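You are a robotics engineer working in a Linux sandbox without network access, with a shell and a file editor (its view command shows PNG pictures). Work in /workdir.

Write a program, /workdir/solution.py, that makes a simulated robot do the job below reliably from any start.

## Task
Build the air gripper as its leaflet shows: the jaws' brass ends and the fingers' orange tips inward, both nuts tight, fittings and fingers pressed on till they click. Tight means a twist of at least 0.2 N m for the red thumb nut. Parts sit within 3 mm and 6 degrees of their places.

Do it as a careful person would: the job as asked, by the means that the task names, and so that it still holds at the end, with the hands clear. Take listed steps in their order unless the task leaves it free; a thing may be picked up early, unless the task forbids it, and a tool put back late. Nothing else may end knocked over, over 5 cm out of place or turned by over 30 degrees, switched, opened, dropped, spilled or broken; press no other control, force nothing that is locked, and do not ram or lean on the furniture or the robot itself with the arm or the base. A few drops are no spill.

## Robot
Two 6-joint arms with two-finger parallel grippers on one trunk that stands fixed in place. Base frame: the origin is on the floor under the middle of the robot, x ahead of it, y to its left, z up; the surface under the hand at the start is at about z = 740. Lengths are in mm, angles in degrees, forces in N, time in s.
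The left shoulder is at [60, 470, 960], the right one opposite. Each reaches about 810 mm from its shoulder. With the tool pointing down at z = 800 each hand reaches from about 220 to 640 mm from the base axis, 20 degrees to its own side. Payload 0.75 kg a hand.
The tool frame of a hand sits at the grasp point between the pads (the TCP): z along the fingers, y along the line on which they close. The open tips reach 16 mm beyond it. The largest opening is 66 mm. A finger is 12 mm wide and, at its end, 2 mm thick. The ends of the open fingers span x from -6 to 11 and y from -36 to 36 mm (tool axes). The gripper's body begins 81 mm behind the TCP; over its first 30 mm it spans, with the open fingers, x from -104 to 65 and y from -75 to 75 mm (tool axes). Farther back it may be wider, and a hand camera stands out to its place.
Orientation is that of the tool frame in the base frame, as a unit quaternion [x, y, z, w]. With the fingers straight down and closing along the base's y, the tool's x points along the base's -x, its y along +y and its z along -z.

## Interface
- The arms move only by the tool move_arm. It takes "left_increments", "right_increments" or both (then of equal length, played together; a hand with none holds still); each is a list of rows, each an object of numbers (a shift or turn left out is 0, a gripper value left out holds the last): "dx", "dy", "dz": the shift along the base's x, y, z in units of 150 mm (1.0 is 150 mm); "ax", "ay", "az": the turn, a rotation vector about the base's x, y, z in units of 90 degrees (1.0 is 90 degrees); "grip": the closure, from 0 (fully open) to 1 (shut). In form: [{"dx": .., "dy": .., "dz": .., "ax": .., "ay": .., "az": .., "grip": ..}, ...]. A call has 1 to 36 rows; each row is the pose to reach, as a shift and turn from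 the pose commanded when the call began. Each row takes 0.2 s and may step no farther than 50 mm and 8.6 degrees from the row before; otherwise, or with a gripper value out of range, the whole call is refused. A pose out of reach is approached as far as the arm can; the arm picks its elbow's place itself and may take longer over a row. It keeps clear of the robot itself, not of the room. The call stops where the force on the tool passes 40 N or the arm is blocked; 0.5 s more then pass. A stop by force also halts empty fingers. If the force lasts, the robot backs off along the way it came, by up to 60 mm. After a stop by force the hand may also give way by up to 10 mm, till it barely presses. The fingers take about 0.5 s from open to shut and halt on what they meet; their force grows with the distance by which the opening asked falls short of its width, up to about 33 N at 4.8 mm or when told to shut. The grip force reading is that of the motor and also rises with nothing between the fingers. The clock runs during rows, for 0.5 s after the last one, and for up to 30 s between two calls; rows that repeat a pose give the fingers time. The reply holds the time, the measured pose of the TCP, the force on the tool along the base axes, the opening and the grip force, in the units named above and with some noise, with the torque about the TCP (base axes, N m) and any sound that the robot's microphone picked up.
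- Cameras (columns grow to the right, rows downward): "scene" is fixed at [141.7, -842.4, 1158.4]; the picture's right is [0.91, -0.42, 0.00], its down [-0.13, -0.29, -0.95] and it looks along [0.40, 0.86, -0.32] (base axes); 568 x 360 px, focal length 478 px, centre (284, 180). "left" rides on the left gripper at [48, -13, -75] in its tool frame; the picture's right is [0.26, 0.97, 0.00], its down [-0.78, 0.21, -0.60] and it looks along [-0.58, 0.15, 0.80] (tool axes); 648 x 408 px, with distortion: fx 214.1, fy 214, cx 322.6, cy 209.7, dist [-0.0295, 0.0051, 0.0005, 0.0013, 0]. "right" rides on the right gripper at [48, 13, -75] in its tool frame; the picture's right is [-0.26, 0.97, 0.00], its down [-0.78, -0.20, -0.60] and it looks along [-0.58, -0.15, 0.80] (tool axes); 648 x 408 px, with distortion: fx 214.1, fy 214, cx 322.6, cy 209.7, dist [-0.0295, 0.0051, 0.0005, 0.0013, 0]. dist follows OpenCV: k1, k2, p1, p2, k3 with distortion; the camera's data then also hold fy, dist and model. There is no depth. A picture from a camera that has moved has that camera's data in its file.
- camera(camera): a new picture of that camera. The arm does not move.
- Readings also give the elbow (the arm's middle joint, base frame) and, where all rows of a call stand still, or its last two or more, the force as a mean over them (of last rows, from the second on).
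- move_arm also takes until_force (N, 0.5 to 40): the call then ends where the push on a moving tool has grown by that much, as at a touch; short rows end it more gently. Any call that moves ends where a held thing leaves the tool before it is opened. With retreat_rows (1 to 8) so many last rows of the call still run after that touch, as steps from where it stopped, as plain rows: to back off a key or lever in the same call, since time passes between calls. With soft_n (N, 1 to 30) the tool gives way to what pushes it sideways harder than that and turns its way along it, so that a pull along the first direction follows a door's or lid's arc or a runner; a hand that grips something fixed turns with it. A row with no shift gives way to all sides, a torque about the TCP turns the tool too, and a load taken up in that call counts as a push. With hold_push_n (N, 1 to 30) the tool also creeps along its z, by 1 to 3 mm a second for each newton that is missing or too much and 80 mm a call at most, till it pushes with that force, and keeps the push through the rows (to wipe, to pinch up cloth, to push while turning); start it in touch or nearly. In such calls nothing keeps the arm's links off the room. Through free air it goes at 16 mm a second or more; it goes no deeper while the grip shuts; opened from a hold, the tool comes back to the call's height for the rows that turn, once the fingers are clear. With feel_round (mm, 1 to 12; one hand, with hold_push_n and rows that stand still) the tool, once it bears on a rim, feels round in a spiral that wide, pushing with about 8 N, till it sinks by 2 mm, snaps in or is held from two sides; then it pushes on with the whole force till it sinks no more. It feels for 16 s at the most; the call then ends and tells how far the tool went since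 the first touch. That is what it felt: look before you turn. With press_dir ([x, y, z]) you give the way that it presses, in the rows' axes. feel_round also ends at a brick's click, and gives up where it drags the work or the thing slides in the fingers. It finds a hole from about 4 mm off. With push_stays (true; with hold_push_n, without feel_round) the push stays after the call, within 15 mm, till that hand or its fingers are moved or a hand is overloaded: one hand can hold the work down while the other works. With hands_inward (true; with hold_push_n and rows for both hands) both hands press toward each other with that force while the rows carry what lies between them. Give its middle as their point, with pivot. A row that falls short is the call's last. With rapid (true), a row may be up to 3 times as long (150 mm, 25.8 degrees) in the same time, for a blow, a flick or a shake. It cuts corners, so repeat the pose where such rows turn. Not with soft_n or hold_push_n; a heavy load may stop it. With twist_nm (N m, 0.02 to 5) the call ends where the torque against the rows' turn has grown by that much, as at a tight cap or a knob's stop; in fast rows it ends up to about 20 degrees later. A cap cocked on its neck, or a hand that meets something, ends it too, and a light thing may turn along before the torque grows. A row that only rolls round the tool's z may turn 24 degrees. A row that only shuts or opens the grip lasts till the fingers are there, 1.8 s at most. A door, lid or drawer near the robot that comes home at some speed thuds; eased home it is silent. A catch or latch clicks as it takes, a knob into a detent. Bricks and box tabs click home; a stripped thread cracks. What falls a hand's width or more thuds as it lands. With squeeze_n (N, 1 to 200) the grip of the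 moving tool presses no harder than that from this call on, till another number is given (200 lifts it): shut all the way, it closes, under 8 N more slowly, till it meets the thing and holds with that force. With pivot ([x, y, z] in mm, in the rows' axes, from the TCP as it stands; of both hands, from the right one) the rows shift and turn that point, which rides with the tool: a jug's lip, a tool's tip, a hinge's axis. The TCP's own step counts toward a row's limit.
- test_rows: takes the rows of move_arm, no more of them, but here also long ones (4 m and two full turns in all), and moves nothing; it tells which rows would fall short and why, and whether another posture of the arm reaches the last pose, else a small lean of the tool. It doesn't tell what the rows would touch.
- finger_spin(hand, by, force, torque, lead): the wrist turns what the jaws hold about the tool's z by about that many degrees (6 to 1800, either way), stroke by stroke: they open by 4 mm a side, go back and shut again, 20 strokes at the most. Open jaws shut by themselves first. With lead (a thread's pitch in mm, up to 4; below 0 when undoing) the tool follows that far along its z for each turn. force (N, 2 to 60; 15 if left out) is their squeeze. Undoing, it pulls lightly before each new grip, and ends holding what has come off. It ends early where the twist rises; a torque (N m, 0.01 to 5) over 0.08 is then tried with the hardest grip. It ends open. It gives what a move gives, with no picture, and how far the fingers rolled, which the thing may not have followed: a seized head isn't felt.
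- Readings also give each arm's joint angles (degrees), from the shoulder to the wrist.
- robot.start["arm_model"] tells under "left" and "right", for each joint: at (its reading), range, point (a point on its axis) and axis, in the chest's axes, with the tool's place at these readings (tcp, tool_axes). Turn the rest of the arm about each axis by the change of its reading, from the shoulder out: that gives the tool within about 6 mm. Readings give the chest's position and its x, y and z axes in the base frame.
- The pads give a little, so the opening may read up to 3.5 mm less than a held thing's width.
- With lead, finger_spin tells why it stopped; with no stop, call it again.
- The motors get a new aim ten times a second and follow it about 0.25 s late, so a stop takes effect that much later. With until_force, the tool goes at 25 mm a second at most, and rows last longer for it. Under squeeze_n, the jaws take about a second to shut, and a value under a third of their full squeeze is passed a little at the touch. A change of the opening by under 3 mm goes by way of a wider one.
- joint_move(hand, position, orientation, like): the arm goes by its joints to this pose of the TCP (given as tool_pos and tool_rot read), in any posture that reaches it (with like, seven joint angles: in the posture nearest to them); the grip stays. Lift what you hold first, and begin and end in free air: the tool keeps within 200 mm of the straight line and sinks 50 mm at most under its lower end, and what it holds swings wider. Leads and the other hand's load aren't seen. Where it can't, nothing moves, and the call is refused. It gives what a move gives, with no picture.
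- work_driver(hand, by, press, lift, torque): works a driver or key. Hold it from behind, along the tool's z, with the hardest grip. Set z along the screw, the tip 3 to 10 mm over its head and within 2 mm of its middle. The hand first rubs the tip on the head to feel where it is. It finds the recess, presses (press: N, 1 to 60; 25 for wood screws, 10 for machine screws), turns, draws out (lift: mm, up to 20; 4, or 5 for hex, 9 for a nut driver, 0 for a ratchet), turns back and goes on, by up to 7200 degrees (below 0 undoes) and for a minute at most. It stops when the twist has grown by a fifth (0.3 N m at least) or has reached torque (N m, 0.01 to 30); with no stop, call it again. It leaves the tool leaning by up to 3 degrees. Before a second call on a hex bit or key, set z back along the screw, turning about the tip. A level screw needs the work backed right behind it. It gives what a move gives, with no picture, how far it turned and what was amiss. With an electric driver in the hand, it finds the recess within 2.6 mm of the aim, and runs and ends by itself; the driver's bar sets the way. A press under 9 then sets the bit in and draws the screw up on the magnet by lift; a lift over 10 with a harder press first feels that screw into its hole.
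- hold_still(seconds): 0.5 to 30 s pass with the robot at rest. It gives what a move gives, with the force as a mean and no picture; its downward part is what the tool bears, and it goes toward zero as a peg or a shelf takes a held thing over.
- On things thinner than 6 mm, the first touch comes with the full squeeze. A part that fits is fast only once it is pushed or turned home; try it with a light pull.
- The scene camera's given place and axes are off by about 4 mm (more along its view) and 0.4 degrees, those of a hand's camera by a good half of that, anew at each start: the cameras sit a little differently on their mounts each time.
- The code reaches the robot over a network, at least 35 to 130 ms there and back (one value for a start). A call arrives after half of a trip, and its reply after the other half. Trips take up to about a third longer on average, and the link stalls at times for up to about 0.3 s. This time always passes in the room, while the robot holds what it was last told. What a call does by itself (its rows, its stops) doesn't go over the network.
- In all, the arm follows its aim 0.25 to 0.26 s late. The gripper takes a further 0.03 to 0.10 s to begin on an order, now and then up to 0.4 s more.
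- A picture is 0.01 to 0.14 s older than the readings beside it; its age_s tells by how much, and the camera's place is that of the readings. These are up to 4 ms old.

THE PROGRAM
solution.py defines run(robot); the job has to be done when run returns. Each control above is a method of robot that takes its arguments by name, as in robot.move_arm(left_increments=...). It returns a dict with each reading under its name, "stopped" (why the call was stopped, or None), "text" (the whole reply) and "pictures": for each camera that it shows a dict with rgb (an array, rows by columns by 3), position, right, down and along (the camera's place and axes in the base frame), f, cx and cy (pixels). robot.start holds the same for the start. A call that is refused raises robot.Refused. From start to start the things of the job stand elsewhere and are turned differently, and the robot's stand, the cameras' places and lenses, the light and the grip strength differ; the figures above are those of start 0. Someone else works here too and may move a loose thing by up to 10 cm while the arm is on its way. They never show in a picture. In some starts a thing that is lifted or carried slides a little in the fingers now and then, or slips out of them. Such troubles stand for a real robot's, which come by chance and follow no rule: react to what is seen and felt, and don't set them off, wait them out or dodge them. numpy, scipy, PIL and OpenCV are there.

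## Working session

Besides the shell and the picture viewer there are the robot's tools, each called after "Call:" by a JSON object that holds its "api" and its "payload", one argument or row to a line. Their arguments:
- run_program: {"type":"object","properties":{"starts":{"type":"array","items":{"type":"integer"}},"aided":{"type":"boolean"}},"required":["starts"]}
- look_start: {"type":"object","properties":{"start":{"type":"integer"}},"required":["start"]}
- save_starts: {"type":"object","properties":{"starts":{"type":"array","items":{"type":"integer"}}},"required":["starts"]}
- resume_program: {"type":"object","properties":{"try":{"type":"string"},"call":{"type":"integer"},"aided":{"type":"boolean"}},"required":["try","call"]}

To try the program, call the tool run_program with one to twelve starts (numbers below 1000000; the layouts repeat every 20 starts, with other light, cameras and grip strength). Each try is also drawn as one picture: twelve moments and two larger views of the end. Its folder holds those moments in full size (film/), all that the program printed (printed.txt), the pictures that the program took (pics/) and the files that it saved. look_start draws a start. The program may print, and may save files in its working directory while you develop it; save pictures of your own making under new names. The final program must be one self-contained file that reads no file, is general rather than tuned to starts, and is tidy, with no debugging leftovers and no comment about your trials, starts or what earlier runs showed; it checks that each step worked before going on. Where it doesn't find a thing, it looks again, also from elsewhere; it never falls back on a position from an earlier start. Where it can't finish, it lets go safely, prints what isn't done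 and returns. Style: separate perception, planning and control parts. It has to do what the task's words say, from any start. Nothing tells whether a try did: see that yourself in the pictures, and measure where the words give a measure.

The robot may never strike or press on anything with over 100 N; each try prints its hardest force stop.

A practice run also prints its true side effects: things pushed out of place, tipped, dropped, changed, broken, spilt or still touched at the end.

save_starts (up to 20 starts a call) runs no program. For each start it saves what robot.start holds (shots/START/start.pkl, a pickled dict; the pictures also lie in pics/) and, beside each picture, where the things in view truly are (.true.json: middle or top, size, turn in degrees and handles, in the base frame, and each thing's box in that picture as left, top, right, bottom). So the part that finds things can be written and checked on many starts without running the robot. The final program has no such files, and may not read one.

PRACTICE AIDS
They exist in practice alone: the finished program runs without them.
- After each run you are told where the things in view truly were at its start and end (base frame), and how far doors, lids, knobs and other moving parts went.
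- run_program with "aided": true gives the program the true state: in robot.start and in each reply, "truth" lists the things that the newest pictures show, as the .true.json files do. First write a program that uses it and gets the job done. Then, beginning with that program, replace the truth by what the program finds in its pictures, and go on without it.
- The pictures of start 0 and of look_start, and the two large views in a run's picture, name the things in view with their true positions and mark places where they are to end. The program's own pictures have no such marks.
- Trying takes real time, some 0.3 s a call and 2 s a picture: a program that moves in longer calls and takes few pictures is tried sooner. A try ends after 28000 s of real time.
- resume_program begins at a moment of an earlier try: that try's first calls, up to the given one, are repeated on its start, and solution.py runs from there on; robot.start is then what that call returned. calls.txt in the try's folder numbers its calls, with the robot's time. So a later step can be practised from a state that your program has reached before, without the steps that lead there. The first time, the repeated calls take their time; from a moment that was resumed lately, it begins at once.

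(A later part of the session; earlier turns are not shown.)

```bash
cd /workdir && cat src/i_job.py
```

```text
# ======================================================================================
# Control: the job
# ======================================================================================

PARKS = {"left": tool_pose((270, 300, 980)), "right": tool_pose((320, -330, 960))}
LOOKOUTS = {
    "left": [((400, 110, 925), 0), ((330, 130, 925), 0), ((480, 130, 925), 30)],
    "right": [((420, -130, 925), 0), ((400, -300, 925), 0), ((560, -300, 925), 0), ((540, -230, 925), 60),
              ((560, -340, 900), -50), ((600, -260, 900), 20), ((330, -220, 925), -40)],
}
ROUND_ABOUT = [((-45, 0), 0), ((-120, 0), 0), ((10, -70), 50), ((0, 70), -50), ((50, 0), 0)]
TRAVEL_FLOOR = TABLE_Z + 40
WIDE_SEARCH = (1.0, 4.0)
MOST_RISE = 3.5
MOST_CARRIES, MOST_STROKES, FIRM_STROKES = 10, 60, 4
LONG_STROKE, SHORT_STROKE = 296, 48
FIRST_TWIST, FIRM_TWIST, MOST_TWIST = 0.15, 0.28, 0.5
NUT_HOLD = HOLDS["nut"][0]
NUT_OPENING = NUT_HOLD.width + 12


class Unfinished(Exception):
    """The job can't go on."""


class Job:
    def __init__(self, robot):
        self.robot, self.world = robot, World(robot.start)
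        self.planner = Planner(self.world)
        self.arms = {side: Arm(robot, hand) for side, hand in self.world.hands.items()}
        self.seats = seats_in_order(self.world.one("body"))
        self.parked = set()

    # Getting about

    def hulls(self, arm, opening=None):
        load = self.world.held_by(arm.hand)
        hulls = hand_hulls(round(opening or arm.hand.width))
        return hulls + [Hull(apply(load.place.value, load.kind.corners))] if load else hulls

    def travel(self, arm, goal, opening=None):
        arm.travel(self.planner.room(floor=TRAVEL_FLOOR), goal, self.hulls(arm, opening), opening)

    def park(self, arm):
        for _ in range(3):
            if arm.side not in self.parked:
                try:
                    self.travel(arm, PARKS[arm.side])
                    self.parked.add(arm.side)
                except Setback:
                    arm.lift(40)

    def go(self, arm, goal, opening=None):
        """Takes one hand to a pose, after the other has made room."""
        for other in self.arms.values():
            if other is not arm:
                self.park(other)
        self.parked.discard(arm.side)
        self.travel(arm, within_reach(arm.hand.linkage, goal), opening)

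    def line_up(self, arm, goal, tolerance):
        """Sinks to a pose in free air, and corrects what it is off sideways."""
        for _ in range(3):
            arm.approach(goal, 3.0 if arm.tool[2, 3] - goal[2, 3] < 25 else 6.0)
            off = gap(goal, arm.tool)
            note("lined up", off)  # dev
            if np.linalg.norm(off[:2]) < tolerance:
                return
            goal = raised(goal, -min(1.0, off[2] + 1.0)) if off[2] > -1 else goal

    def back_off(self, arm, opening, height=28):
        with contextlib.suppress(Setback):
            arm.set_opening(opening)
        arm.settle()
        arm.lift(height)

    # Looking

    def look(self, arm, *but):
        """Takes a picture and learns from it of all things, but for the given ones."""
        reply = self.robot.camera(camera=arm.side)
        view = self.world.take_in(reply["pictures"][arm.side], arm.side, *but)
        _looked(self, view, reply, but)  # dev
        return view

    def look_from(self, side, spot, yaw):
        arm, room = self.arms[side], self.planner.room()
        tool = tool_pose(spot, yaw)
        while room.clearance(within_reach(arm.hand.linkage, tool, EASY_SLACK), hand_hulls(OPEN_WIDTH)) < 20:
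            tool = raised(tool, 10)
        with contextlib.suppress(Setback):
            self.go(arm, within_reach(arm.hand.linkage, tool, 20.0), OPEN_WIDTH)
        return self.look(arm)

    def survey(self):
        world = self.world
        for spot, yaw in LOOKOUTS["left"]:
            world.find(self.look_from("left", spot, yaw), "board")
            if world.one("board").known:
                break
        for number, (spot, yaw) in enumerate(LOOKOUTS["right"]):
            view = self.look_from("right", spot, yaw)
            world.find(view, "body")
            world.find_leaflet(view)
            for name in ("guide", "cover", *(("finger", "jaw") if number > 0 else ())):
                world.find(view, name)
            if all(thing.known for thing in world.things):
                break
        _report(self)  # dev
        self.seek_missing()
        if not world.one("body").known:
            raise Unfinished("the body wasn't found")

    def seek(self, thing):
        """Looks for a thing round the place where it was last, then all over the table."""
        lookouts = [(side, spot, yaw) for side in LOOKOUTS for spot, yaw in LOOKOUTS[side]]
        if thing.met:
            last = thing.pose[:2, 3]
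            side = "left" if last[1] > 0 else "right"
            lookouts.sort(key=lambda lookout: np.linalg.norm(lookout[1][:2] - last))
            lookouts[:0] = [(side, (*(last + shift), TABLE_Z + 90), yaw) for shift, yaw in ROUND_ABOUT]
        thing.sought = True
        for lookout in lookouts:
            self.world.find(self.look_from(*lookout), thing.kind.name, thorough=True)
            if thing.known:
                return

    def seek_missing(self):
        for thing in self.world.things:
            if thing.kind.keys and not thing.known and not thing.sought:
                self.seek(thing)

    def sight_goal(self, plan):
        """Sees from close by that the thing is about where the plan takes it from."""
        thing, planned = plan.thing, plan.take
        view = self.look(self.arms[plan.side], thing)
        seen = self.world.observe(view, thing, WIDE_SEARCH)
        _sighted(self, view, thing)  # dev
        if not seen:
            self.world.lose(thing)
            self.world.find(view, thing.kind.name, thorough=True)
        if not seen or np.abs(gap(plan.take, planned)).max() > 10:
            raise Setback(f"the {thing.kind.name} isn't where it was")

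    def sight_load(self, plan):
        """Sees how the thing sits in the fingers."""
        arm = self.arms[plan.side]
        self.check_grip(arm, plan.hold)
        view = self.look(arm)
        self.world.observe(view, plan.thing, WIDE_SEARCH)
        _sighted(self, view, plan.thing)  # dev
        note("in hand", gap(plan.thing.place.value, inverse(plan.grasp)))  # dev

    def rise(self, arm, thing):
        """How far a part is seen above its place. A part that seems high or doesn't show gets a second look."""
        rises = []
        for _ in range(2):
            rise = self.world.rise(self.look(arm, thing), thing)
            if rise is not None and rise < MOST_RISE:
                return rise
            rises.append(rise)
            arm.lift(15)
        return 0.0 if None in rises else min(rises)

    # Taking and putting

    @staticmethod
    def check_grip(arm, hold):
        if not -4.5 < arm.hand.width - hold.width < 2.5:
            raise Setback("the fingers don't hold the part")

    def pick(self, plan):
        arm, thing = self.arms[plan.side], plan.thing
        clearing = plan.clearing(thing.pose)
        self.go(arm, raised(plan.take, clearing + 10), min(plan.hold.width + GRASP_PLAY, OPEN_WIDTH))
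        self.sight_goal(plan)
        self.line_up(arm, raised(plan.take, clearing), 3.5)
        for tolerance in (3.0, 4.0, 10.0):
            arm.approach(plan.take)
            note("at take, off", gap(plan.take, arm.tool))  # dev
            if np.linalg.norm(gap(plan.take, arm.tool)[:3]) < tolerance:
                break
        else:
            raise Setback("the hand doesn't get to the part")
        arm.set_opening(0)
        note("closed", arm.hand.width, arm.reply[arm.side + "_grasp_force"], gap(plan.take, arm.tool))  # dev
        self.world.take_up(thing, arm.hand, plan.spin, plan.hold.point, plan.grasp)
        self.check_grip(arm, plan.hold)
        arm.lift(22)
        if plan.seat:
            self.sight_load(plan)

    def let_go(self, plan, place, shift):
        arm = self.arms[plan.side]
        self.world.put_down(plan.thing, place, shift)
        self.back_off(arm, plan.hold.width + RELEASE_PLAY, plan.clearing(place) + 4)

    def set_down(self, plan):
        arm, thing = self.arms[plan.side], plan.thing
        self.go(arm, raised(plan.put, 14))
        self.sight_load(plan)
        if not self.planner.suits(plan):
            raise Setback("the place on the mat isn't free any more")
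        plan.goal = levelled(thing.pose, plan.goal)
        arm.glide(raised(plan.put, -2), 3.0)
        note("down, off", gap(plan.put, arm.tool), arm.force)  # dev
        if self.height(plan) > 10:
            raise Setback("the part doesn't get down to the mat")
        self.let_go(plan, levelled(thing.pose, plan.goal), 1.5)
        thing.staged = not lies(thing.pose)

    # Fitting the parts

    def height(self, plan):
        """How far the held part still is above where the hand is to bring it."""
        return self.arms[plan.side].tool[2, 3] - plan.put[2, 3]

    def sink(self, plan, height, stir):
        """Lowers the part to a height. If it catches it is stirred, and if it binds when well in, pressed lightly."""
        arm = self.arms[plan.side]
        goal, enough = raised(plan.put, height), max(height + 3.2, 4.0)
        arm.glide(goal, 3.0)
        note("sunk to", round(height, 1), gap(goal, arm.tool), arm.force)  # dev
        if self.height(plan) > enough:
            angles = np.radians(np.arange(0, 541, 36))
            arm.follow([nudged(goal, np.r_[radius * np.cos(angle), radius * np.sin(angle), 0, 0, 0, 0])
                        for angle, radius in zip(angles, stir * np.sin(angles / 3) ** 2)])
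            note("STIRRED", gap(goal, arm.tool), arm.force)  # dev
        if enough < self.height(plan) < plan.seat.mouth - 5:
            arm.press(goal, 7)
            arm.ease()
            note("PRESSED", gap(goal, arm.tool), arm.force)  # dev
        if self.height(plan) > enough:
            raise Setback(f"the {plan.seat.name} catches on its way in")

    def press_home(self, plan):
        """Pushes harder and harder until the part clicks."""
        arm = self.arms[plan.side]
        for beyond in (9, 15, 22, 30):
            if arm.clicked:
                break
            arm.press(plan.put, beyond)
            note("pushed, off", gap(plan.put, arm.tool), arm.force)  # dev
        arm.ease()
        note("eased, off", gap(plan.put, arm.tool), arm.force)  # dev
        if not arm.clicked:
            raise Setback(f"the {plan.seat.name} doesn't click")

    def insert(self, plan, attempt):
        arm, seat = self.arms[plan.side], plan.seat
        if attempt == 0 or apart(plan.put, arm.tool) > 15:
            self.go(arm, raised(plan.put, seat.mouth + 16))
            self.sight_load(plan)
        self.line_up(arm, raised(plan.put, seat.mouth + 8), 5.0)
        self.sight_load(plan)
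        if not self.planner.suits(plan):
            raise Setback(f"the {seat.name} sits badly in the fingers")
        self.line_up(arm, raised(plan.put, seat.mouth + 4), 1.5)
        arm.clicked = False
        for height in np.linspace(seat.mouth - 5, -3, int((seat.mouth - 2) / 7) + 1 + (seat.mouth > 4)):
            self.sink(plan, height, 3.0 + attempt)
        self.check_grip(arm, plan.hold)
        if seat.clicks:
            self.press_home(plan)
        if seat.threaded:
            arm.follow(self.planner.arc(arm.hand.true_for(arm.aim), seat.pose[:3, 3], -1, SHORT_STROKE))
        self.let_go(plan, plan.end if seat.threaded else seat.pose @ plan.goal, 0.5)
        self.check_seat(plan)

    def check_seat(self, plan):
        arm, thing, seat = self.arms[plan.side], plan.thing, plan.seat
        rise = self.rise(arm, thing)
        note("SEATED", seat.name, round(rise, 1))  # dev
        if not (arm.clicked if seat.clicks else rise < MOST_RISE):
            self.world.put_down(thing, raised(thing.pose, rise), 0.5)
            raise Setback(f"the {seat.name} didn't stay down")
        thing.seat, seat.part = seat, thing

    # Tightening the nuts

    def wind_back(self, seat, height, stroke, depth):
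        """Brings the open hand round the nut to where a clockwise stroke begins, and returns that stroke."""
        arm, axis = self.arms["right"], seat.pose[:3, 3]
        start = self.planner.winding_grasp(seat, height, stroke, depth)
        if np.linalg.norm(gap(start, arm.tool)[:3]) > 20 or arm.tool[2, 3] > start[2, 3] + 12:
            self.go(arm, raised(start, 24), NUT_OPENING)
            self.look(arm, seat.part)
            self.line_up(arm, raised(start, 16), 2.5)
        else:
            tools = [start] + self.planner.arc(start, axis, -1, LONG_STROKE)
            here = np.argmax([tool[:3, 1] @ arm.tool[:3, 1] for tool in tools])
            arm.follow(tools[here::-1], NUT_OPENING)
            arm.settle()
        note("back", gap(start, arm.tool))  # dev
        if np.abs(gap(start, arm.tool)[:3]).max() > 3.0:
            arm.approach(start, 3.0)
        return self.planner.arc(start, axis, -1, stroke)

    def run_down(self, seat, height):
        """One long stroke. Returns the nut's new height and whether it has begun to resist."""
        arm = self.arms["right"]
        stroke = self.wind_back(seat, height, min(360 * height / THREAD_PITCH + SHORT_STROKE, LONG_STROKE), 2)
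        resists = not arm.follow(stroke, 0, twist_nm=FIRST_TWIST)
        if not resists:
            self.check_grip(arm, NUT_HOLD)
        left_out = (angle_about(UP, stroke[-1][:3, 1], arm.tool[:3, 1]) + 20) % 360 - 20
        note("turned", round(ARC_STEP * len(stroke) - left_out), "RESISTS" * resists, "height", round(height, 1), "twist", round(arm.twist, 2), arm.force, arm.hand.width, gap(stroke[-1], arm.tool), _nut(seat))  # dev
        return max(height - THREAD_PITCH * (ARC_STEP * len(stroke) - left_out) / 360, 0.0), resists

    def wrench(self, seat, height):
        """One short stroke with a deep grip, step by step. Returns the highest twist once the grip has settled."""
        arm = self.arms["right"]
        stroke = self.wind_back(seat, height, SHORT_STROKE, 7)
        arm.set_opening(0)
        twists = []
        for tool, short in itertools.product(stroke, (ARC_STEP / 2, 0)):
            arm.follow([about(seat.pose[:3, 3], short * UP) @ tool])
            self.check_grip(arm, NUT_HOLD)
            twists.append(arm.twist)
            if arm.twist > MOST_TWIST:
                break
        note("wrenched", " ".join(f"{t:.2f}" for t in twists), arm.force, arm.hand.width, gap(tool, arm.tool), _nut(seat))  # dev
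        return max(twists[2:] or twists)

    def tighten(self, seat):
        """Screws the nut down until it has stood a firm twist in several strokes, and tells whether it has.

        The twist counts from what the wrist reads while the nut turns freely.
        """
        arm, nut = self.arms["right"], seat.part
        height, resists, idle, firm, setbacks = THREAD_LENGTH, False, [0.0], 0, 0
        for _ in range(MOST_STROKES):
            try:
                if height > 0 and not resists:
                    height, resists = self.run_down(seat, height)
                    idle += [] if resists else [arm.twist]
                else:
                    twist = self.wrench(seat, height) - np.median(idle)
                    resists = twist > FIRST_TWIST + 0.05
                    firm = firm + (twist > FIRM_TWIST) if resists else 0
                setbacks = 0
            except Setback as setback:
                note("SETBACK in tighten", setback)  # dev
                self.back_off(arm, NUT_OPENING)
                setbacks += 1
            if firm == FIRM_STROKES or setbacks == 4:
                break
        self.back_off(arm, NUT_OPENING)
        if setbacks and height > THREAD_LENGTH - 1:
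            self.world.lose(nut, nut.pose)
            seat.part = None
            return False
        self.world.put_down(nut, seat.pose, 0.3)
        note("TIGHT", firm, round(np.median(idle), 2), _nut(seat))  # dev
        return self.rise(arm, nut) < MOST_RISE and firm == FIRM_STROKES

    # The whole job

    def deliver(self, plan):
        """Brings the held thing to its seat; if that fails again and again, to the mat, to be taken anew."""
        arm, last = self.arms[plan.side], 5
        for attempt in range(last + 1):
            try:
                return self.insert(plan, attempt) if plan.seat else self.set_down(plan)
            except Setback as setback:
                if not plan.thing.holder or attempt == last:
                    raise
                print(f"Trying again: {setback}.")
                note("SETBACK in deliver", setback)  # dev
                self.check_grip(arm, plan.hold)
                arm.settle()
                arm.lift(max(plan.seat.mouth + 10 - self.height(plan), 10) if plan.seat else 15)
                if attempt >= 2 or not self.planner.suits(plan):
                    self.planner.divert(plan)

    def carry_out(self, plan):
        """Tries a plan. After a setback the hand is empty and clear."""
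        note("PLAN", plan.thing.kind.name, plan.side, "lean", plan.lean, "*" * plan.hold.skewed, "yaw", round(yaw_of(plan.take)), "seat" if plan.seat else (plan.goal[:2, 3], round(tilt_of(plan.goal))), round(plan.cost))  # dev
        arm, thing, take = self.arms[plan.side], plan.thing, plan.take
        hints = [thing.pose, *([plan.end, plan.seat.pose @ plan.goal] if plan.seat else [])]
        try:
            self.pick(plan)
            self.deliver(plan)
        except Setback as setback:
            print(f"Starting over with the {thing.kind.name}: {setback}.")
            note("SETBACK", setback)  # dev
            self.planner.failed.append(take)
            if thing.holder:
                self.world.lose(thing, *hints)
            self.back_off(arm, max(arm.opening, plan.hold.width + RELEASE_PLAY))

    def choose(self, seat):
        """The next plan toward filling a seat. A part that is already there comes first."""
        self.seek_missing()
        spare = [thing for thing in self.world.all(seat.name) if not thing.seat]
        for looked_again in (False, True):
            known = [thing for thing in spare if thing.known]
            known = [thing for thing in known if apart(thing.pose, seat.pose) < 12] or known
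            plans = list(filter(None, (self.planner.next_move(thing, seat) for thing in known)))
            if plans:
                return min(plans, key=lambda plan: (not plan.seat, plan.cost))
            for thing in spare if not looked_again else ():
                self.world.lose(thing, thing.pose)
                self.seek(thing)
        raise Unfinished(f"no {seat.name} was found within reach")

    def fill(self, seat):
        for _ in range(MOST_CARRIES):
            self.carry_out(self.choose(seat))
            seat.done = bool(seat.part) and (not seat.threaded or self.tighten(seat))
            if seat.part:
                return
        raise Unfinished(f"the {seat.name} doesn't go to its place")

    def clear_surroundings(self):
        """Parts that the growing gripper would make harder to reach are fetched to the mat first."""
        for name in ("jaw", "finger"):
            last = max(number for number, seat in enumerate(self.seats) if seat.name == name)
            for thing in self.world.all(name):
                if thing.known:
                    now, later = self.planner.to_mat(thing), Planner(self.world, self.seats[:last]).to_mat(thing)
                    if now and (not later or later.cost > now.cost + 3):
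                        self.carry_out(now)

    def build(self):
        self.survey()
        self.clear_surroundings()
        for seat in self.seats:
            self.fill(seat)

    def withdraw(self):
        for arm in self.arms.values():
            self.park(arm)


def run(robot):
    robot = _tap(robot)  # dev
    job = Job(robot)
    return _dev_run(job)  # dev
    try:
        job.build()
    except Unfinished as trouble:
        print(f"Can't go on: {trouble}.")
    job.withdraw()
    undone = [seat.name for seat in job.seats if not seat.done]
    print(f"Not fitted or not tight: {', '.join(undone)}." if undone else "The gripper is built.")
```

```bash
cd /workdir && cat src/g_planning.py
```

```text
# ======================================================================================
# Planning: room, reach and ways
# ======================================================================================

DOWN = np.diag([-1.0, 1.0, -1.0])
PINCH = np.array([PAD_X, 0.0, 13.0])
LEAST_SLACK, EASY_SLACK = 10.0, 38.0
LEAST_ELBOW_RISE = 51.0
STAND_EDGE, STAND_BERTH = np.array([171.0, 794.0]), 38.0
HAND_BOXES = {
    "rail": ((-27, 27), (-76, 76), (-112, -80)),
    "camera": ((25, 65), (-27, 27), (-93, -67)),
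    "bracket": ((-112, -27), (-28, 28), (-137, -90)),
    "wrist": ((-38, 38), (-38, 38), (-235, -112)),
}


def tool_pose(pinch, yaw=0.0, lean=0.0):
    """The tool with its pads at a point, turned about the vertical, then leaning about the line they close on."""
    rotation = turn((0, 0, yaw)) @ turn((0, -lean, 0)) @ DOWN
    return pose(pinch - rotation @ PINCH, rotation)


class Hull:
    """A convex piece of the hand or its load, in the tool's frame, that is to keep a margin."""

    def __init__(self, points, margin=0.0):
        self.points, self.margin = np.asarray(points, float), margin
        self.planes = np.unique(ConvexHull(self.points).equations.round(4), axis=0)


@functools.cache
def hand_hulls(width):
    hulls = [Hull(list(itertools.product(*box)), 5.0) for box in HAND_BOXES.values()]
    for shape, margin in ((FINGER_BLADE, 0.0), (FINGER_KNUCKLE, 2.0)):
        hulls += [Hull(points, margin) for points in both_fingers(shape, width)]
    return hulls


@functools.cache
def wire_points(kind):
    """Points along all edges of a kind's solids."""
    points = []
    for _, corners in kind.shape.solids:
        lower, upper = np.split(corners[::max(1, len(corners) // 24)], 2)
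        for starts, ends in ((lower, upper), (lower, np.roll(lower, 1, 0)), (upper, np.roll(upper, 1, 0))):
            for start, end in zip(starts, ends):
                points.append(np.linspace(start, end, int(np.linalg.norm(end - start) / 4) + 2))
    return np.concatenate(points)


class Room:
    """The table, the things on it and the robot's stand, as obstacles."""

    FAR = 40.0

    def __init__(self, placed, floor):
        """placed lists (kind, pose)."""
        self.floor = floor
        self.points = np.concatenate([apply(place, wire_points(kind)) for kind, place in placed] + [np.zeros((0, 3))])
        shape = Shape()
        for kind, place in placed:
            shape.include(kind.shape, place, edges=False)
        self.planes = [planes for planes, _ in shape.solids]
        self.low = np.array([corners.min(0) for _, corners in shape.solids]).reshape(-1, 3) - self.FAR
        self.high = np.array([corners.max(0) for _, corners in shape.solids]).reshape(-1, 3) + self.FAR

    def clearance(self, tool, hulls):
        """About the smallest distance between the hulls and the obstacles."""
        corners = apply(tool, np.concatenate([hull.points for hull in hulls]))
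        margins = np.concatenate([np.full(len(hull.points), hull.margin) for hull in hulls])
        off_stand = np.linalg.norm(np.maximum(corners[:, ::2] - STAND_EDGE, 0), axis=1) - STAND_BERTH
        least = min(self.FAR, (corners[:, 2] - self.floor - margins).min(), (off_stand - margins).min())
        near = ((corners[:, None] > self.low) & (corners[:, None] < self.high)).all(2)
        for index in np.flatnonzero(near.any(0)):
            planes, chosen = self.planes[index], near[:, index]
            least = min(least, ((corners[chosen] @ planes[:, :3].T - planes[:, 3]).max(1) - margins[chosen]).min())
        within = ((self.points > corners.min(0) - self.FAR) & (self.points < corners.max(0) + self.FAR)).all(1)
        points = apply(inverse(tool), self.points[within])
        for hull in hulls if len(points) else ():
            least = min(least, (points @ hull.planes[:, :3].T + hull.planes[:, 3]).max(1).min() - hull.margin)
        return least


def strain(linkage, tool):
    """What a pose of the tool asks of an arm; infinite where it can't be taken."""
    slack = linkage.slack(tool)
    if slack < LEAST_SLACK:
        return np.inf
    stretch = 0.04 * max(EASY_SLACK - slack, 0) ** 2 + 6 * max(LEAST_SLACK + 6 - slack, 0)
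    twist, pitch, roll = np.abs(linkage.wrist_angles(tool))
    if twist > 80 or not 14 < pitch < 115 or roll > 163 or linkage.elbow(tool)[2] - linkage.shoulder[2] < LEAST_ELBOW_RISE:
        return np.inf
    return stretch + 0.1 * twist + 0.05 * roll + 0.3 * max(roll - 110, 0) + 0.5 * max(30 - pitch, 0)


def within_reach(linkage, tool, slack=LEAST_SLACK):
    """The pose, drawn toward the shoulder on its level as far as it must be."""
    line = linkage.wrist(tool) - linkage.shoulder
    span = linkage.upper_arm + linkage.forearm - slack
    excess = np.linalg.norm(line[:2]) - np.sqrt(max(span ** 2 - line[2] ** 2, 0))
    return pose(tool[:3, 3] - max(excess, 0) * unit(line * (1, 1, 0)), tool[:3, :3])


def blend(linkage, start, end, share):
    """A pose between two others, on a way that keeps the wrist's roll within its range."""
    along = unit((1 - share) * start[:3, 2] + share * end[:3, 2])
    position = (1 - share) * start[:3, 3] + share * end[:3, 3]
    swing = np.cross(start[:3, 2], along)
    tool = pose(position, turn(unit(swing) * np.degrees(np.arcsin(np.linalg.norm(swing)))) @ start[:3, :3])
    roll = (1 - share) * linkage.wrist_angles(start)[2] + share * linkage.wrist_angles(end)[2]
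    return pose(position, turn(along * (roll - linkage.wrist_angles(tool)[2])) @ tool[:3, :3])


def leg(linkage, start, end, first=12.0, last=12.0, fastest=42.0):
    """Poses from one to another whose steps, in mm, grow from the first and shrink to the last."""
    step = gap(end, start)
    roll = abs(linkage.wrist_angles(end)[2] - linkage.wrist_angles(start)[2])
    swing = np.degrees(np.arccos(np.clip(start[:3, 2] @ end[:3, 2], -1, 1)))
    length = max(np.linalg.norm(step[:3]), 5.5 * max(np.linalg.norm(step[3:]), np.hypot(roll, swing)), 1e-3)
    marks = [0.0]
    while marks[-1] < length:
        marks.append(marks[-1] + min(fastest, first + 0.7 * marks[-1], last + 0.4 * (length - marks[-1])))
    if np.linalg.norm(step[3:]) < 10 and roll < 90:
        return [nudged(start, step * mark / marks[-1]) for mark in marks[1:]]
    return [blend(linkage, start, end, mark / marks[-1]) for mark in marks[1:-1]] + [end]


def way(linkage, room, hulls, start, goal):
    """Poses that lead clear of the room from the start to the goal and come down on it from above.

    They keep away from the stretched arm, which is slow to follow.
    """
    near_goal = within_reach(linkage, raised(goal, 12))
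    best = (-np.inf, None)
    for height in (0, 810, 845, 880, 915, 950, 1000):
        over_start = within_reach(linkage, raised(start, max(height - start[2, 3], 0)), 28.0)
        over_goal = within_reach(linkage, raised(goal, max(height - goal[2, 3], 28)), 28.0)
        rise = leg(linkage, start, over_start, 14, 25) if height > start[2, 3] else []
        across = leg(linkage, over_start if rise else start, over_goal, 25, 20)
        across = [within_reach(linkage, tool, 22.0) for tool in across]
        fall = leg(linkage, over_goal, near_goal, 16, 7) + leg(linkage, near_goal, goal, 6, 4)
        margin = min(room.clearance(raised(tool, -8), hulls) for tool in across)
        best = max(best, (margin, rise + across + fall), key=lambda option: option[0])
        if margin > 14:
            break
    return best[1]


# ======================================================================================
# Planning: grasps and seats
# ======================================================================================

class Hold:
    """A way to pinch a thing: the point on it, the turn of the hand about its z and its width there.

    A skewed hold meets a square part on its edges, which is a last resort for reaching it.
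    """

    def __init__(self, point, yaw, width, for_seat=True):
        self.point, self.yaw, self.width = np.array(point, float), yaw, width
        self.skewed = yaw % 90 != 0
        self.for_seat = for_seat and not self.skewed


HOLDS = {
    "fitting": [Hold((0, 0, 20), 0, 14)],
    "sensor": [Hold((0, 0, 31), 0, 13)],
    "piston": [Hold((0, 0, 19), 0, 12)],
    "guide": [Hold((0, 0, 8), 90, 48)],
    "jaw": [Hold((0, 0, 21), yaw + skew, 13 if skew else 12) for skew in (0, -20, 20) for yaw in (0, 90, 180, 270)],
    "cover": [Hold((0, 0, 3), 90, 48)],
    "nut": [Hold((-2, 0, 19), 0, 25)],
    "finger": [*(Hold((0, 0, 36), yaw + skew, 21 if skew else 18.5) for skew in (0, -15, 15) for yaw in (90, 270)),
               *(Hold((0, 5.6, 42), yaw, 30, for_seat=False) for yaw in (0, 180))],
}
GRASP_PLAY, RELEASE_PLAY = 16.0, 8.0
MAT_GRAZE, MOST_LEAN = 2.5, 62.0
EASY_COST, SKEW_COST = 40.0, 30.0
STAGES = {"left": (330, -50), "right": (400, -240)}
ARC_STEP, ARC_SLACK = 8, 26.0
THREAD_LENGTH, THREAD_PITCH = 7.4, 1.25


class Seat:
    """Where a part belongs: on which thing and where on it.

    Its guidance begins at depth above that place. The hand brings it down to the height short, from
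    where it falls or is screwed home. mouth is the height of the first over the second.
    """

    def __init__(self, name, base, place, depth, short=0.0, clicks=False):
        self.name, self.base, self.place = name, base, place
        self.mouth, self.short, self.clicks = depth - short, short, clicks
        self.threaded = name == "nut"
        self.part, self.done = None, False

    @property
    def pose(self):
        base = self.base.part or self.base if isinstance(self.base, Seat) else self.base
        return base.pose @ self.place


def seats_in_order(body):
    """The leaflet's steps."""
    fittings = [Seat("fitting", body, pose((x, y, z - 11)), 11, clicks=True) for x, y, z in PORTS[::-1]]
    sensors = [Seat("sensor", body, pose((x, y, z - 20)), 20) for x, y, z in SENSOR_HOLES[::-1]]
    piston = Seat("piston", body, pose((0, 0, BLOCK_TOP - 20)), 20, short=7)
    guide = Seat("guide", body, pose((0, 0, BLOCK_TOP)), STUD_TOP - BLOCK_TOP)
    jaws = [Seat("jaw", guide, upright(0, side * 23.5, 4, 90 + 90 * side), 12) for side in (1, -1)]
    cover = Seat("cover", body, pose((0, 0, BLOCK_TOP + GUIDE_HEIGHT)), 19)
    nuts = [Seat("nut", body, pose((0, side * STUD_Y, BLOCK_TOP + GUIDE_HEIGHT + COVER_HEIGHT)), 9, short=THREAD_LENGTH)
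            for side in (-1, 1)]
    fingers = [Seat("finger", jaw, pose((0, 0, 18)), 13, clicks=True) for jaw in jaws]
    return [*fittings, *sensors, piston, guide, *jaws, cover, *nuts, *fingers]


class Plan:
    """One carrying of a thing: by which hand, held how, taken under which of its turns, and to what pose."""

    def __init__(self, side, thing, hold, lean, spin, goal, cost):
        self.side, self.thing, self.hold, self.lean = side, thing, hold, lean
        self.spin, self.goal, self.cost = spin, goal, cost
        self.grasp = tool_pose(hold.point, hold.yaw, lean)
        self.seat = None

    @property
    def end(self):
        """The thing's pose at its goal, as it is known now."""
        return raised(self.seat.pose, self.seat.short) @ self.goal if self.seat else self.goal

    @property
    def put(self):
        """The tool's pose that brings the thing there, as it sits in the hand now."""
        return self.end @ inverse(self.thing.place.value)

    def clearing(self, place):
        """How far the hand has to rise for its tips to be clear above the thing at a pose."""
        return ((self.thing.kind.corners - self.hold.point) @ place[2, :3]).max() + 8

    @property
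    def take(self):
        """The tool's pose at the thing, as it is known now."""
        return self.thing.pose @ spun(self.spin) @ self.grasp


def cheapest(plans):
    return min(filter(None, plans), key=lambda plan: plan.cost, default=None)


class Planner:
    """Chooses grasps that serve both where a thing is and where it has to go.

    foreseen are seats that count as filled. failed are poses of the tool that led to a setback.
    """

    def __init__(self, world, foreseen=()):
        self.world = world
        self.foreseen = [(KINDS[seat.name], seat.pose) for seat in foreseen]
        self.failed = []

    def room(self, *but, also=(), floor=TABLE_Z - MAT_GRAZE):
        placed = [(thing.kind, thing.pose) for thing in self.world.known(*but) if not thing.holder]
        return Room([*placed, *self.foreseen, *also], floor)

    def effort(self, side, tool, rise):
        """The cost of a pose at which the hand takes or leaves a thing, and above which it must be able to rise."""
        linkage = self.world.hands[side].linkage
        lean, roll = 180 - tilt_of(tool), abs(np.degrees(np.arcsin(tool[2, 1])))
        if lean > MOST_LEAN or roll > 20 or linkage.slack(raised(tool, rise)) < LEAST_SLACK:
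            return np.inf
        failures = sum(np.abs(gap(tool, other)).max() < 7 for other in self.failed)
        return strain(linkage, tool) + 0.5 * lean + roll + 25 * failures

    def best_turn(self, side, room, places, grasp, opening, rise):
        """Among poses of a thing, the cost and index of the one that a hand serves best with that grasp."""
        tools = [place @ grasp for place in places]
        costs = [self.effort(side, tool, rise) for tool in tools]
        best = (np.inf, None)
        for index in np.argsort(costs):
            if costs[index] >= best[0]:
                break
            clearance = min(room.clearance(raised(tools[index], height), hand_hulls(opening)) for height in (0, rise / 2))
            if clearance > 1.5:
                best = min(best, (costs[index] + 3 * max(5 - clearance, 0), index), key=lambda option: option[0])
        return best

    def carry(self, side, thing, start, goals, depth, holds, leans):
        """The best plan for one hand to take the thing from a pose to one of the goal poses, or None."""
        room, room_there = self.room(thing, also=[(thing.kind, start)]), self.room(thing)
        starts = [start @ spun(angle) for angle in thing.kind.turns]
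        best = None
        for lean, hold in itertools.product(sorted(leans, key=abs), holds):
            extra = SKEW_COST * hold.skewed
            if best and best.cost <= extra + abs(lean) * (not lies(start)):
                continue
            grasp = tool_pose(hold.point, hold.yaw, lean)
            take, spin = self.best_turn(side, room, starts, grasp, min(hold.width + GRASP_PLAY, OPEN_WIDTH), 25)
            if spin is None:
                continue
            put, goal = self.best_turn(side, room_there, goals, grasp, hold.width + RELEASE_PLAY, depth + 15)
            if goal is not None and (not best or take + put + extra < best.cost):
                best = Plan(side, thing, hold, lean, thing.kind.turns[spin], goals[goal], take + put + extra)
        return best

    def to_seat(self, thing, seat):
        goals = [raised(seat.pose, seat.short) @ spun(angle) for angle in thing.kind.turns]
        holds = [hold for hold in HOLDS[seat.name] if hold.for_seat]
        leans = range(0 if seat.threaded else -28, 29, 4)
        plan = self.carry("right", thing, thing.pose, goals, seat.mouth, holds, leans)
        if plan:
            plan.seat, plan.goal = seat, inverse(raised(seat.pose, seat.short)) @ plan.goal
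        return plan

    def mat_goals(self, side, thing, rest):
        """Poses for the thing, so resting, on a place of the mat that has room round it and suits the right hand."""
        points = self.room(thing).points
        spots = np.array(list(itertools.product(range(290, 461, 10), range(-380, 61, 10))), float)
        free = cKDTree(points[:, :2]).query(spots)[0] - thing.kind.radius
        costs = np.linalg.norm(spots - STAGES[side], axis=1) + 4 * np.maximum(45 - free, 0) + 1000 * (free < 15)
        x, y = spots[costs.argmin()]
        step = 15 if thing.kind.round and not lies(rest) else 30
        return [upright(x, y, TABLE_Z, angle) @ rest for angle in range(-180, 180, step)]

    def stand_up(self, side, thing, start):
        """A plan that stands the thing upright where the right hand can take it to its seat."""
        leans = range(-60, 61, 5)
        return self.carry(side, thing, start, self.mat_goals(side, thing, thing.kind.rests[0]), 0, HOLDS[thing.kind.name], leans)

    def lay_ready(self, side, thing):
        """A plan that lays a fallen thing on its side in such a way that the same hand can then stand it up."""
        plans = []
        for rest in thing.kind.rests:
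            if 60 < tilt_of(rest) < 120:
                goals = [goal for goal in self.mat_goals(side, thing, rest) if self.stand_up(side, thing, goal)]
                leans = range(-175, 181, 5)
                plans.append(self.carry(side, thing, thing.pose, goals, 0, HOLDS[thing.kind.name], leans))
        return cheapest(plans)

    def to_mat(self, thing):
        plan = cheapest(self.stand_up(side, thing, thing.pose) for side in STAGES)
        if plan or not lies(thing.pose):
            return plan
        return self.lay_ready("right", thing) or self.lay_ready("left", thing)

    def next_move(self, thing, seat):
        """Straight to the seat where that is easy, else by way of the mat."""
        direct = self.to_seat(thing, seat)
        if direct and (direct.cost < EASY_COST or thing.staged):
            return direct
        return self.to_mat(thing) or direct

    def suits(self, plan):
        """Whether the hand can still finish a plan, with the thing as it now sits in the fingers."""
        opening = plan.hold.width + RELEASE_PLAY
        return (np.isfinite(strain(self.world.hands[plan.side].linkage, plan.put))
                and self.room().clearance(plan.put, hand_hulls(opening)) > -1.5)

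    def divert(self, plan):
        """Changes a plan so that the held thing goes to the mat: upright if the hand can, else as it hangs."""
        thing, grasp = plan.thing, inverse(plan.thing.place.value)
        for rest in (thing.kind.rests[0], thing.kind.resting(thing.pose[:3, :3])):
            goals = self.mat_goals(plan.side, thing, rest)
            index = self.best_turn(plan.side, self.room(), goals, grasp, plan.hold.width + RELEASE_PLAY, 15)[1]
            if index is not None:
                break
        plan.seat, plan.goal = None, goals[len(goals) // 2 if index is None else index]

    def arc(self, tool, axis, sense, most):
        """Poses, one at least, by which the right hand swings about an upright axis as far as it easily can."""
        hand, tools = self.world.hands["right"], []
        for angle in np.arange(ARC_STEP, most + 1, ARC_STEP):
            swung = about(axis, (0, 0, sense * angle)) @ tool
            read = hand.read_for(swung)
            if tools and (strain(hand.linkage, read) > 30 or hand.linkage.slack(read) < ARC_SLACK):
                break
            tools.append(swung)
        return tools

    def winding_grasp(self, seat, height, stroke, depth):
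        """The hand, that much deeper than usual, at a nut that high over its seat, wound back for a clockwise stroke."""
        axis = raised(seat.pose, height)[:3, 3]
        outward = heading(axis - self.world.hands["right"].linkage.shoulder)
        options = []
        for lean in range(0, 29, 2):
            middle = pose(axis) @ spun(outward) @ tool_pose(HOLDS["nut"][0].point, 0, lean) @ pose((0, 0, depth))
            tools = self.arc(middle, axis, 1, stroke / 2)
            options.append((2 * ARC_STEP * len(tools) / stroke - lean / 100, tools[-1]))
        return max(options, key=lambda option: option[0])[1]
```

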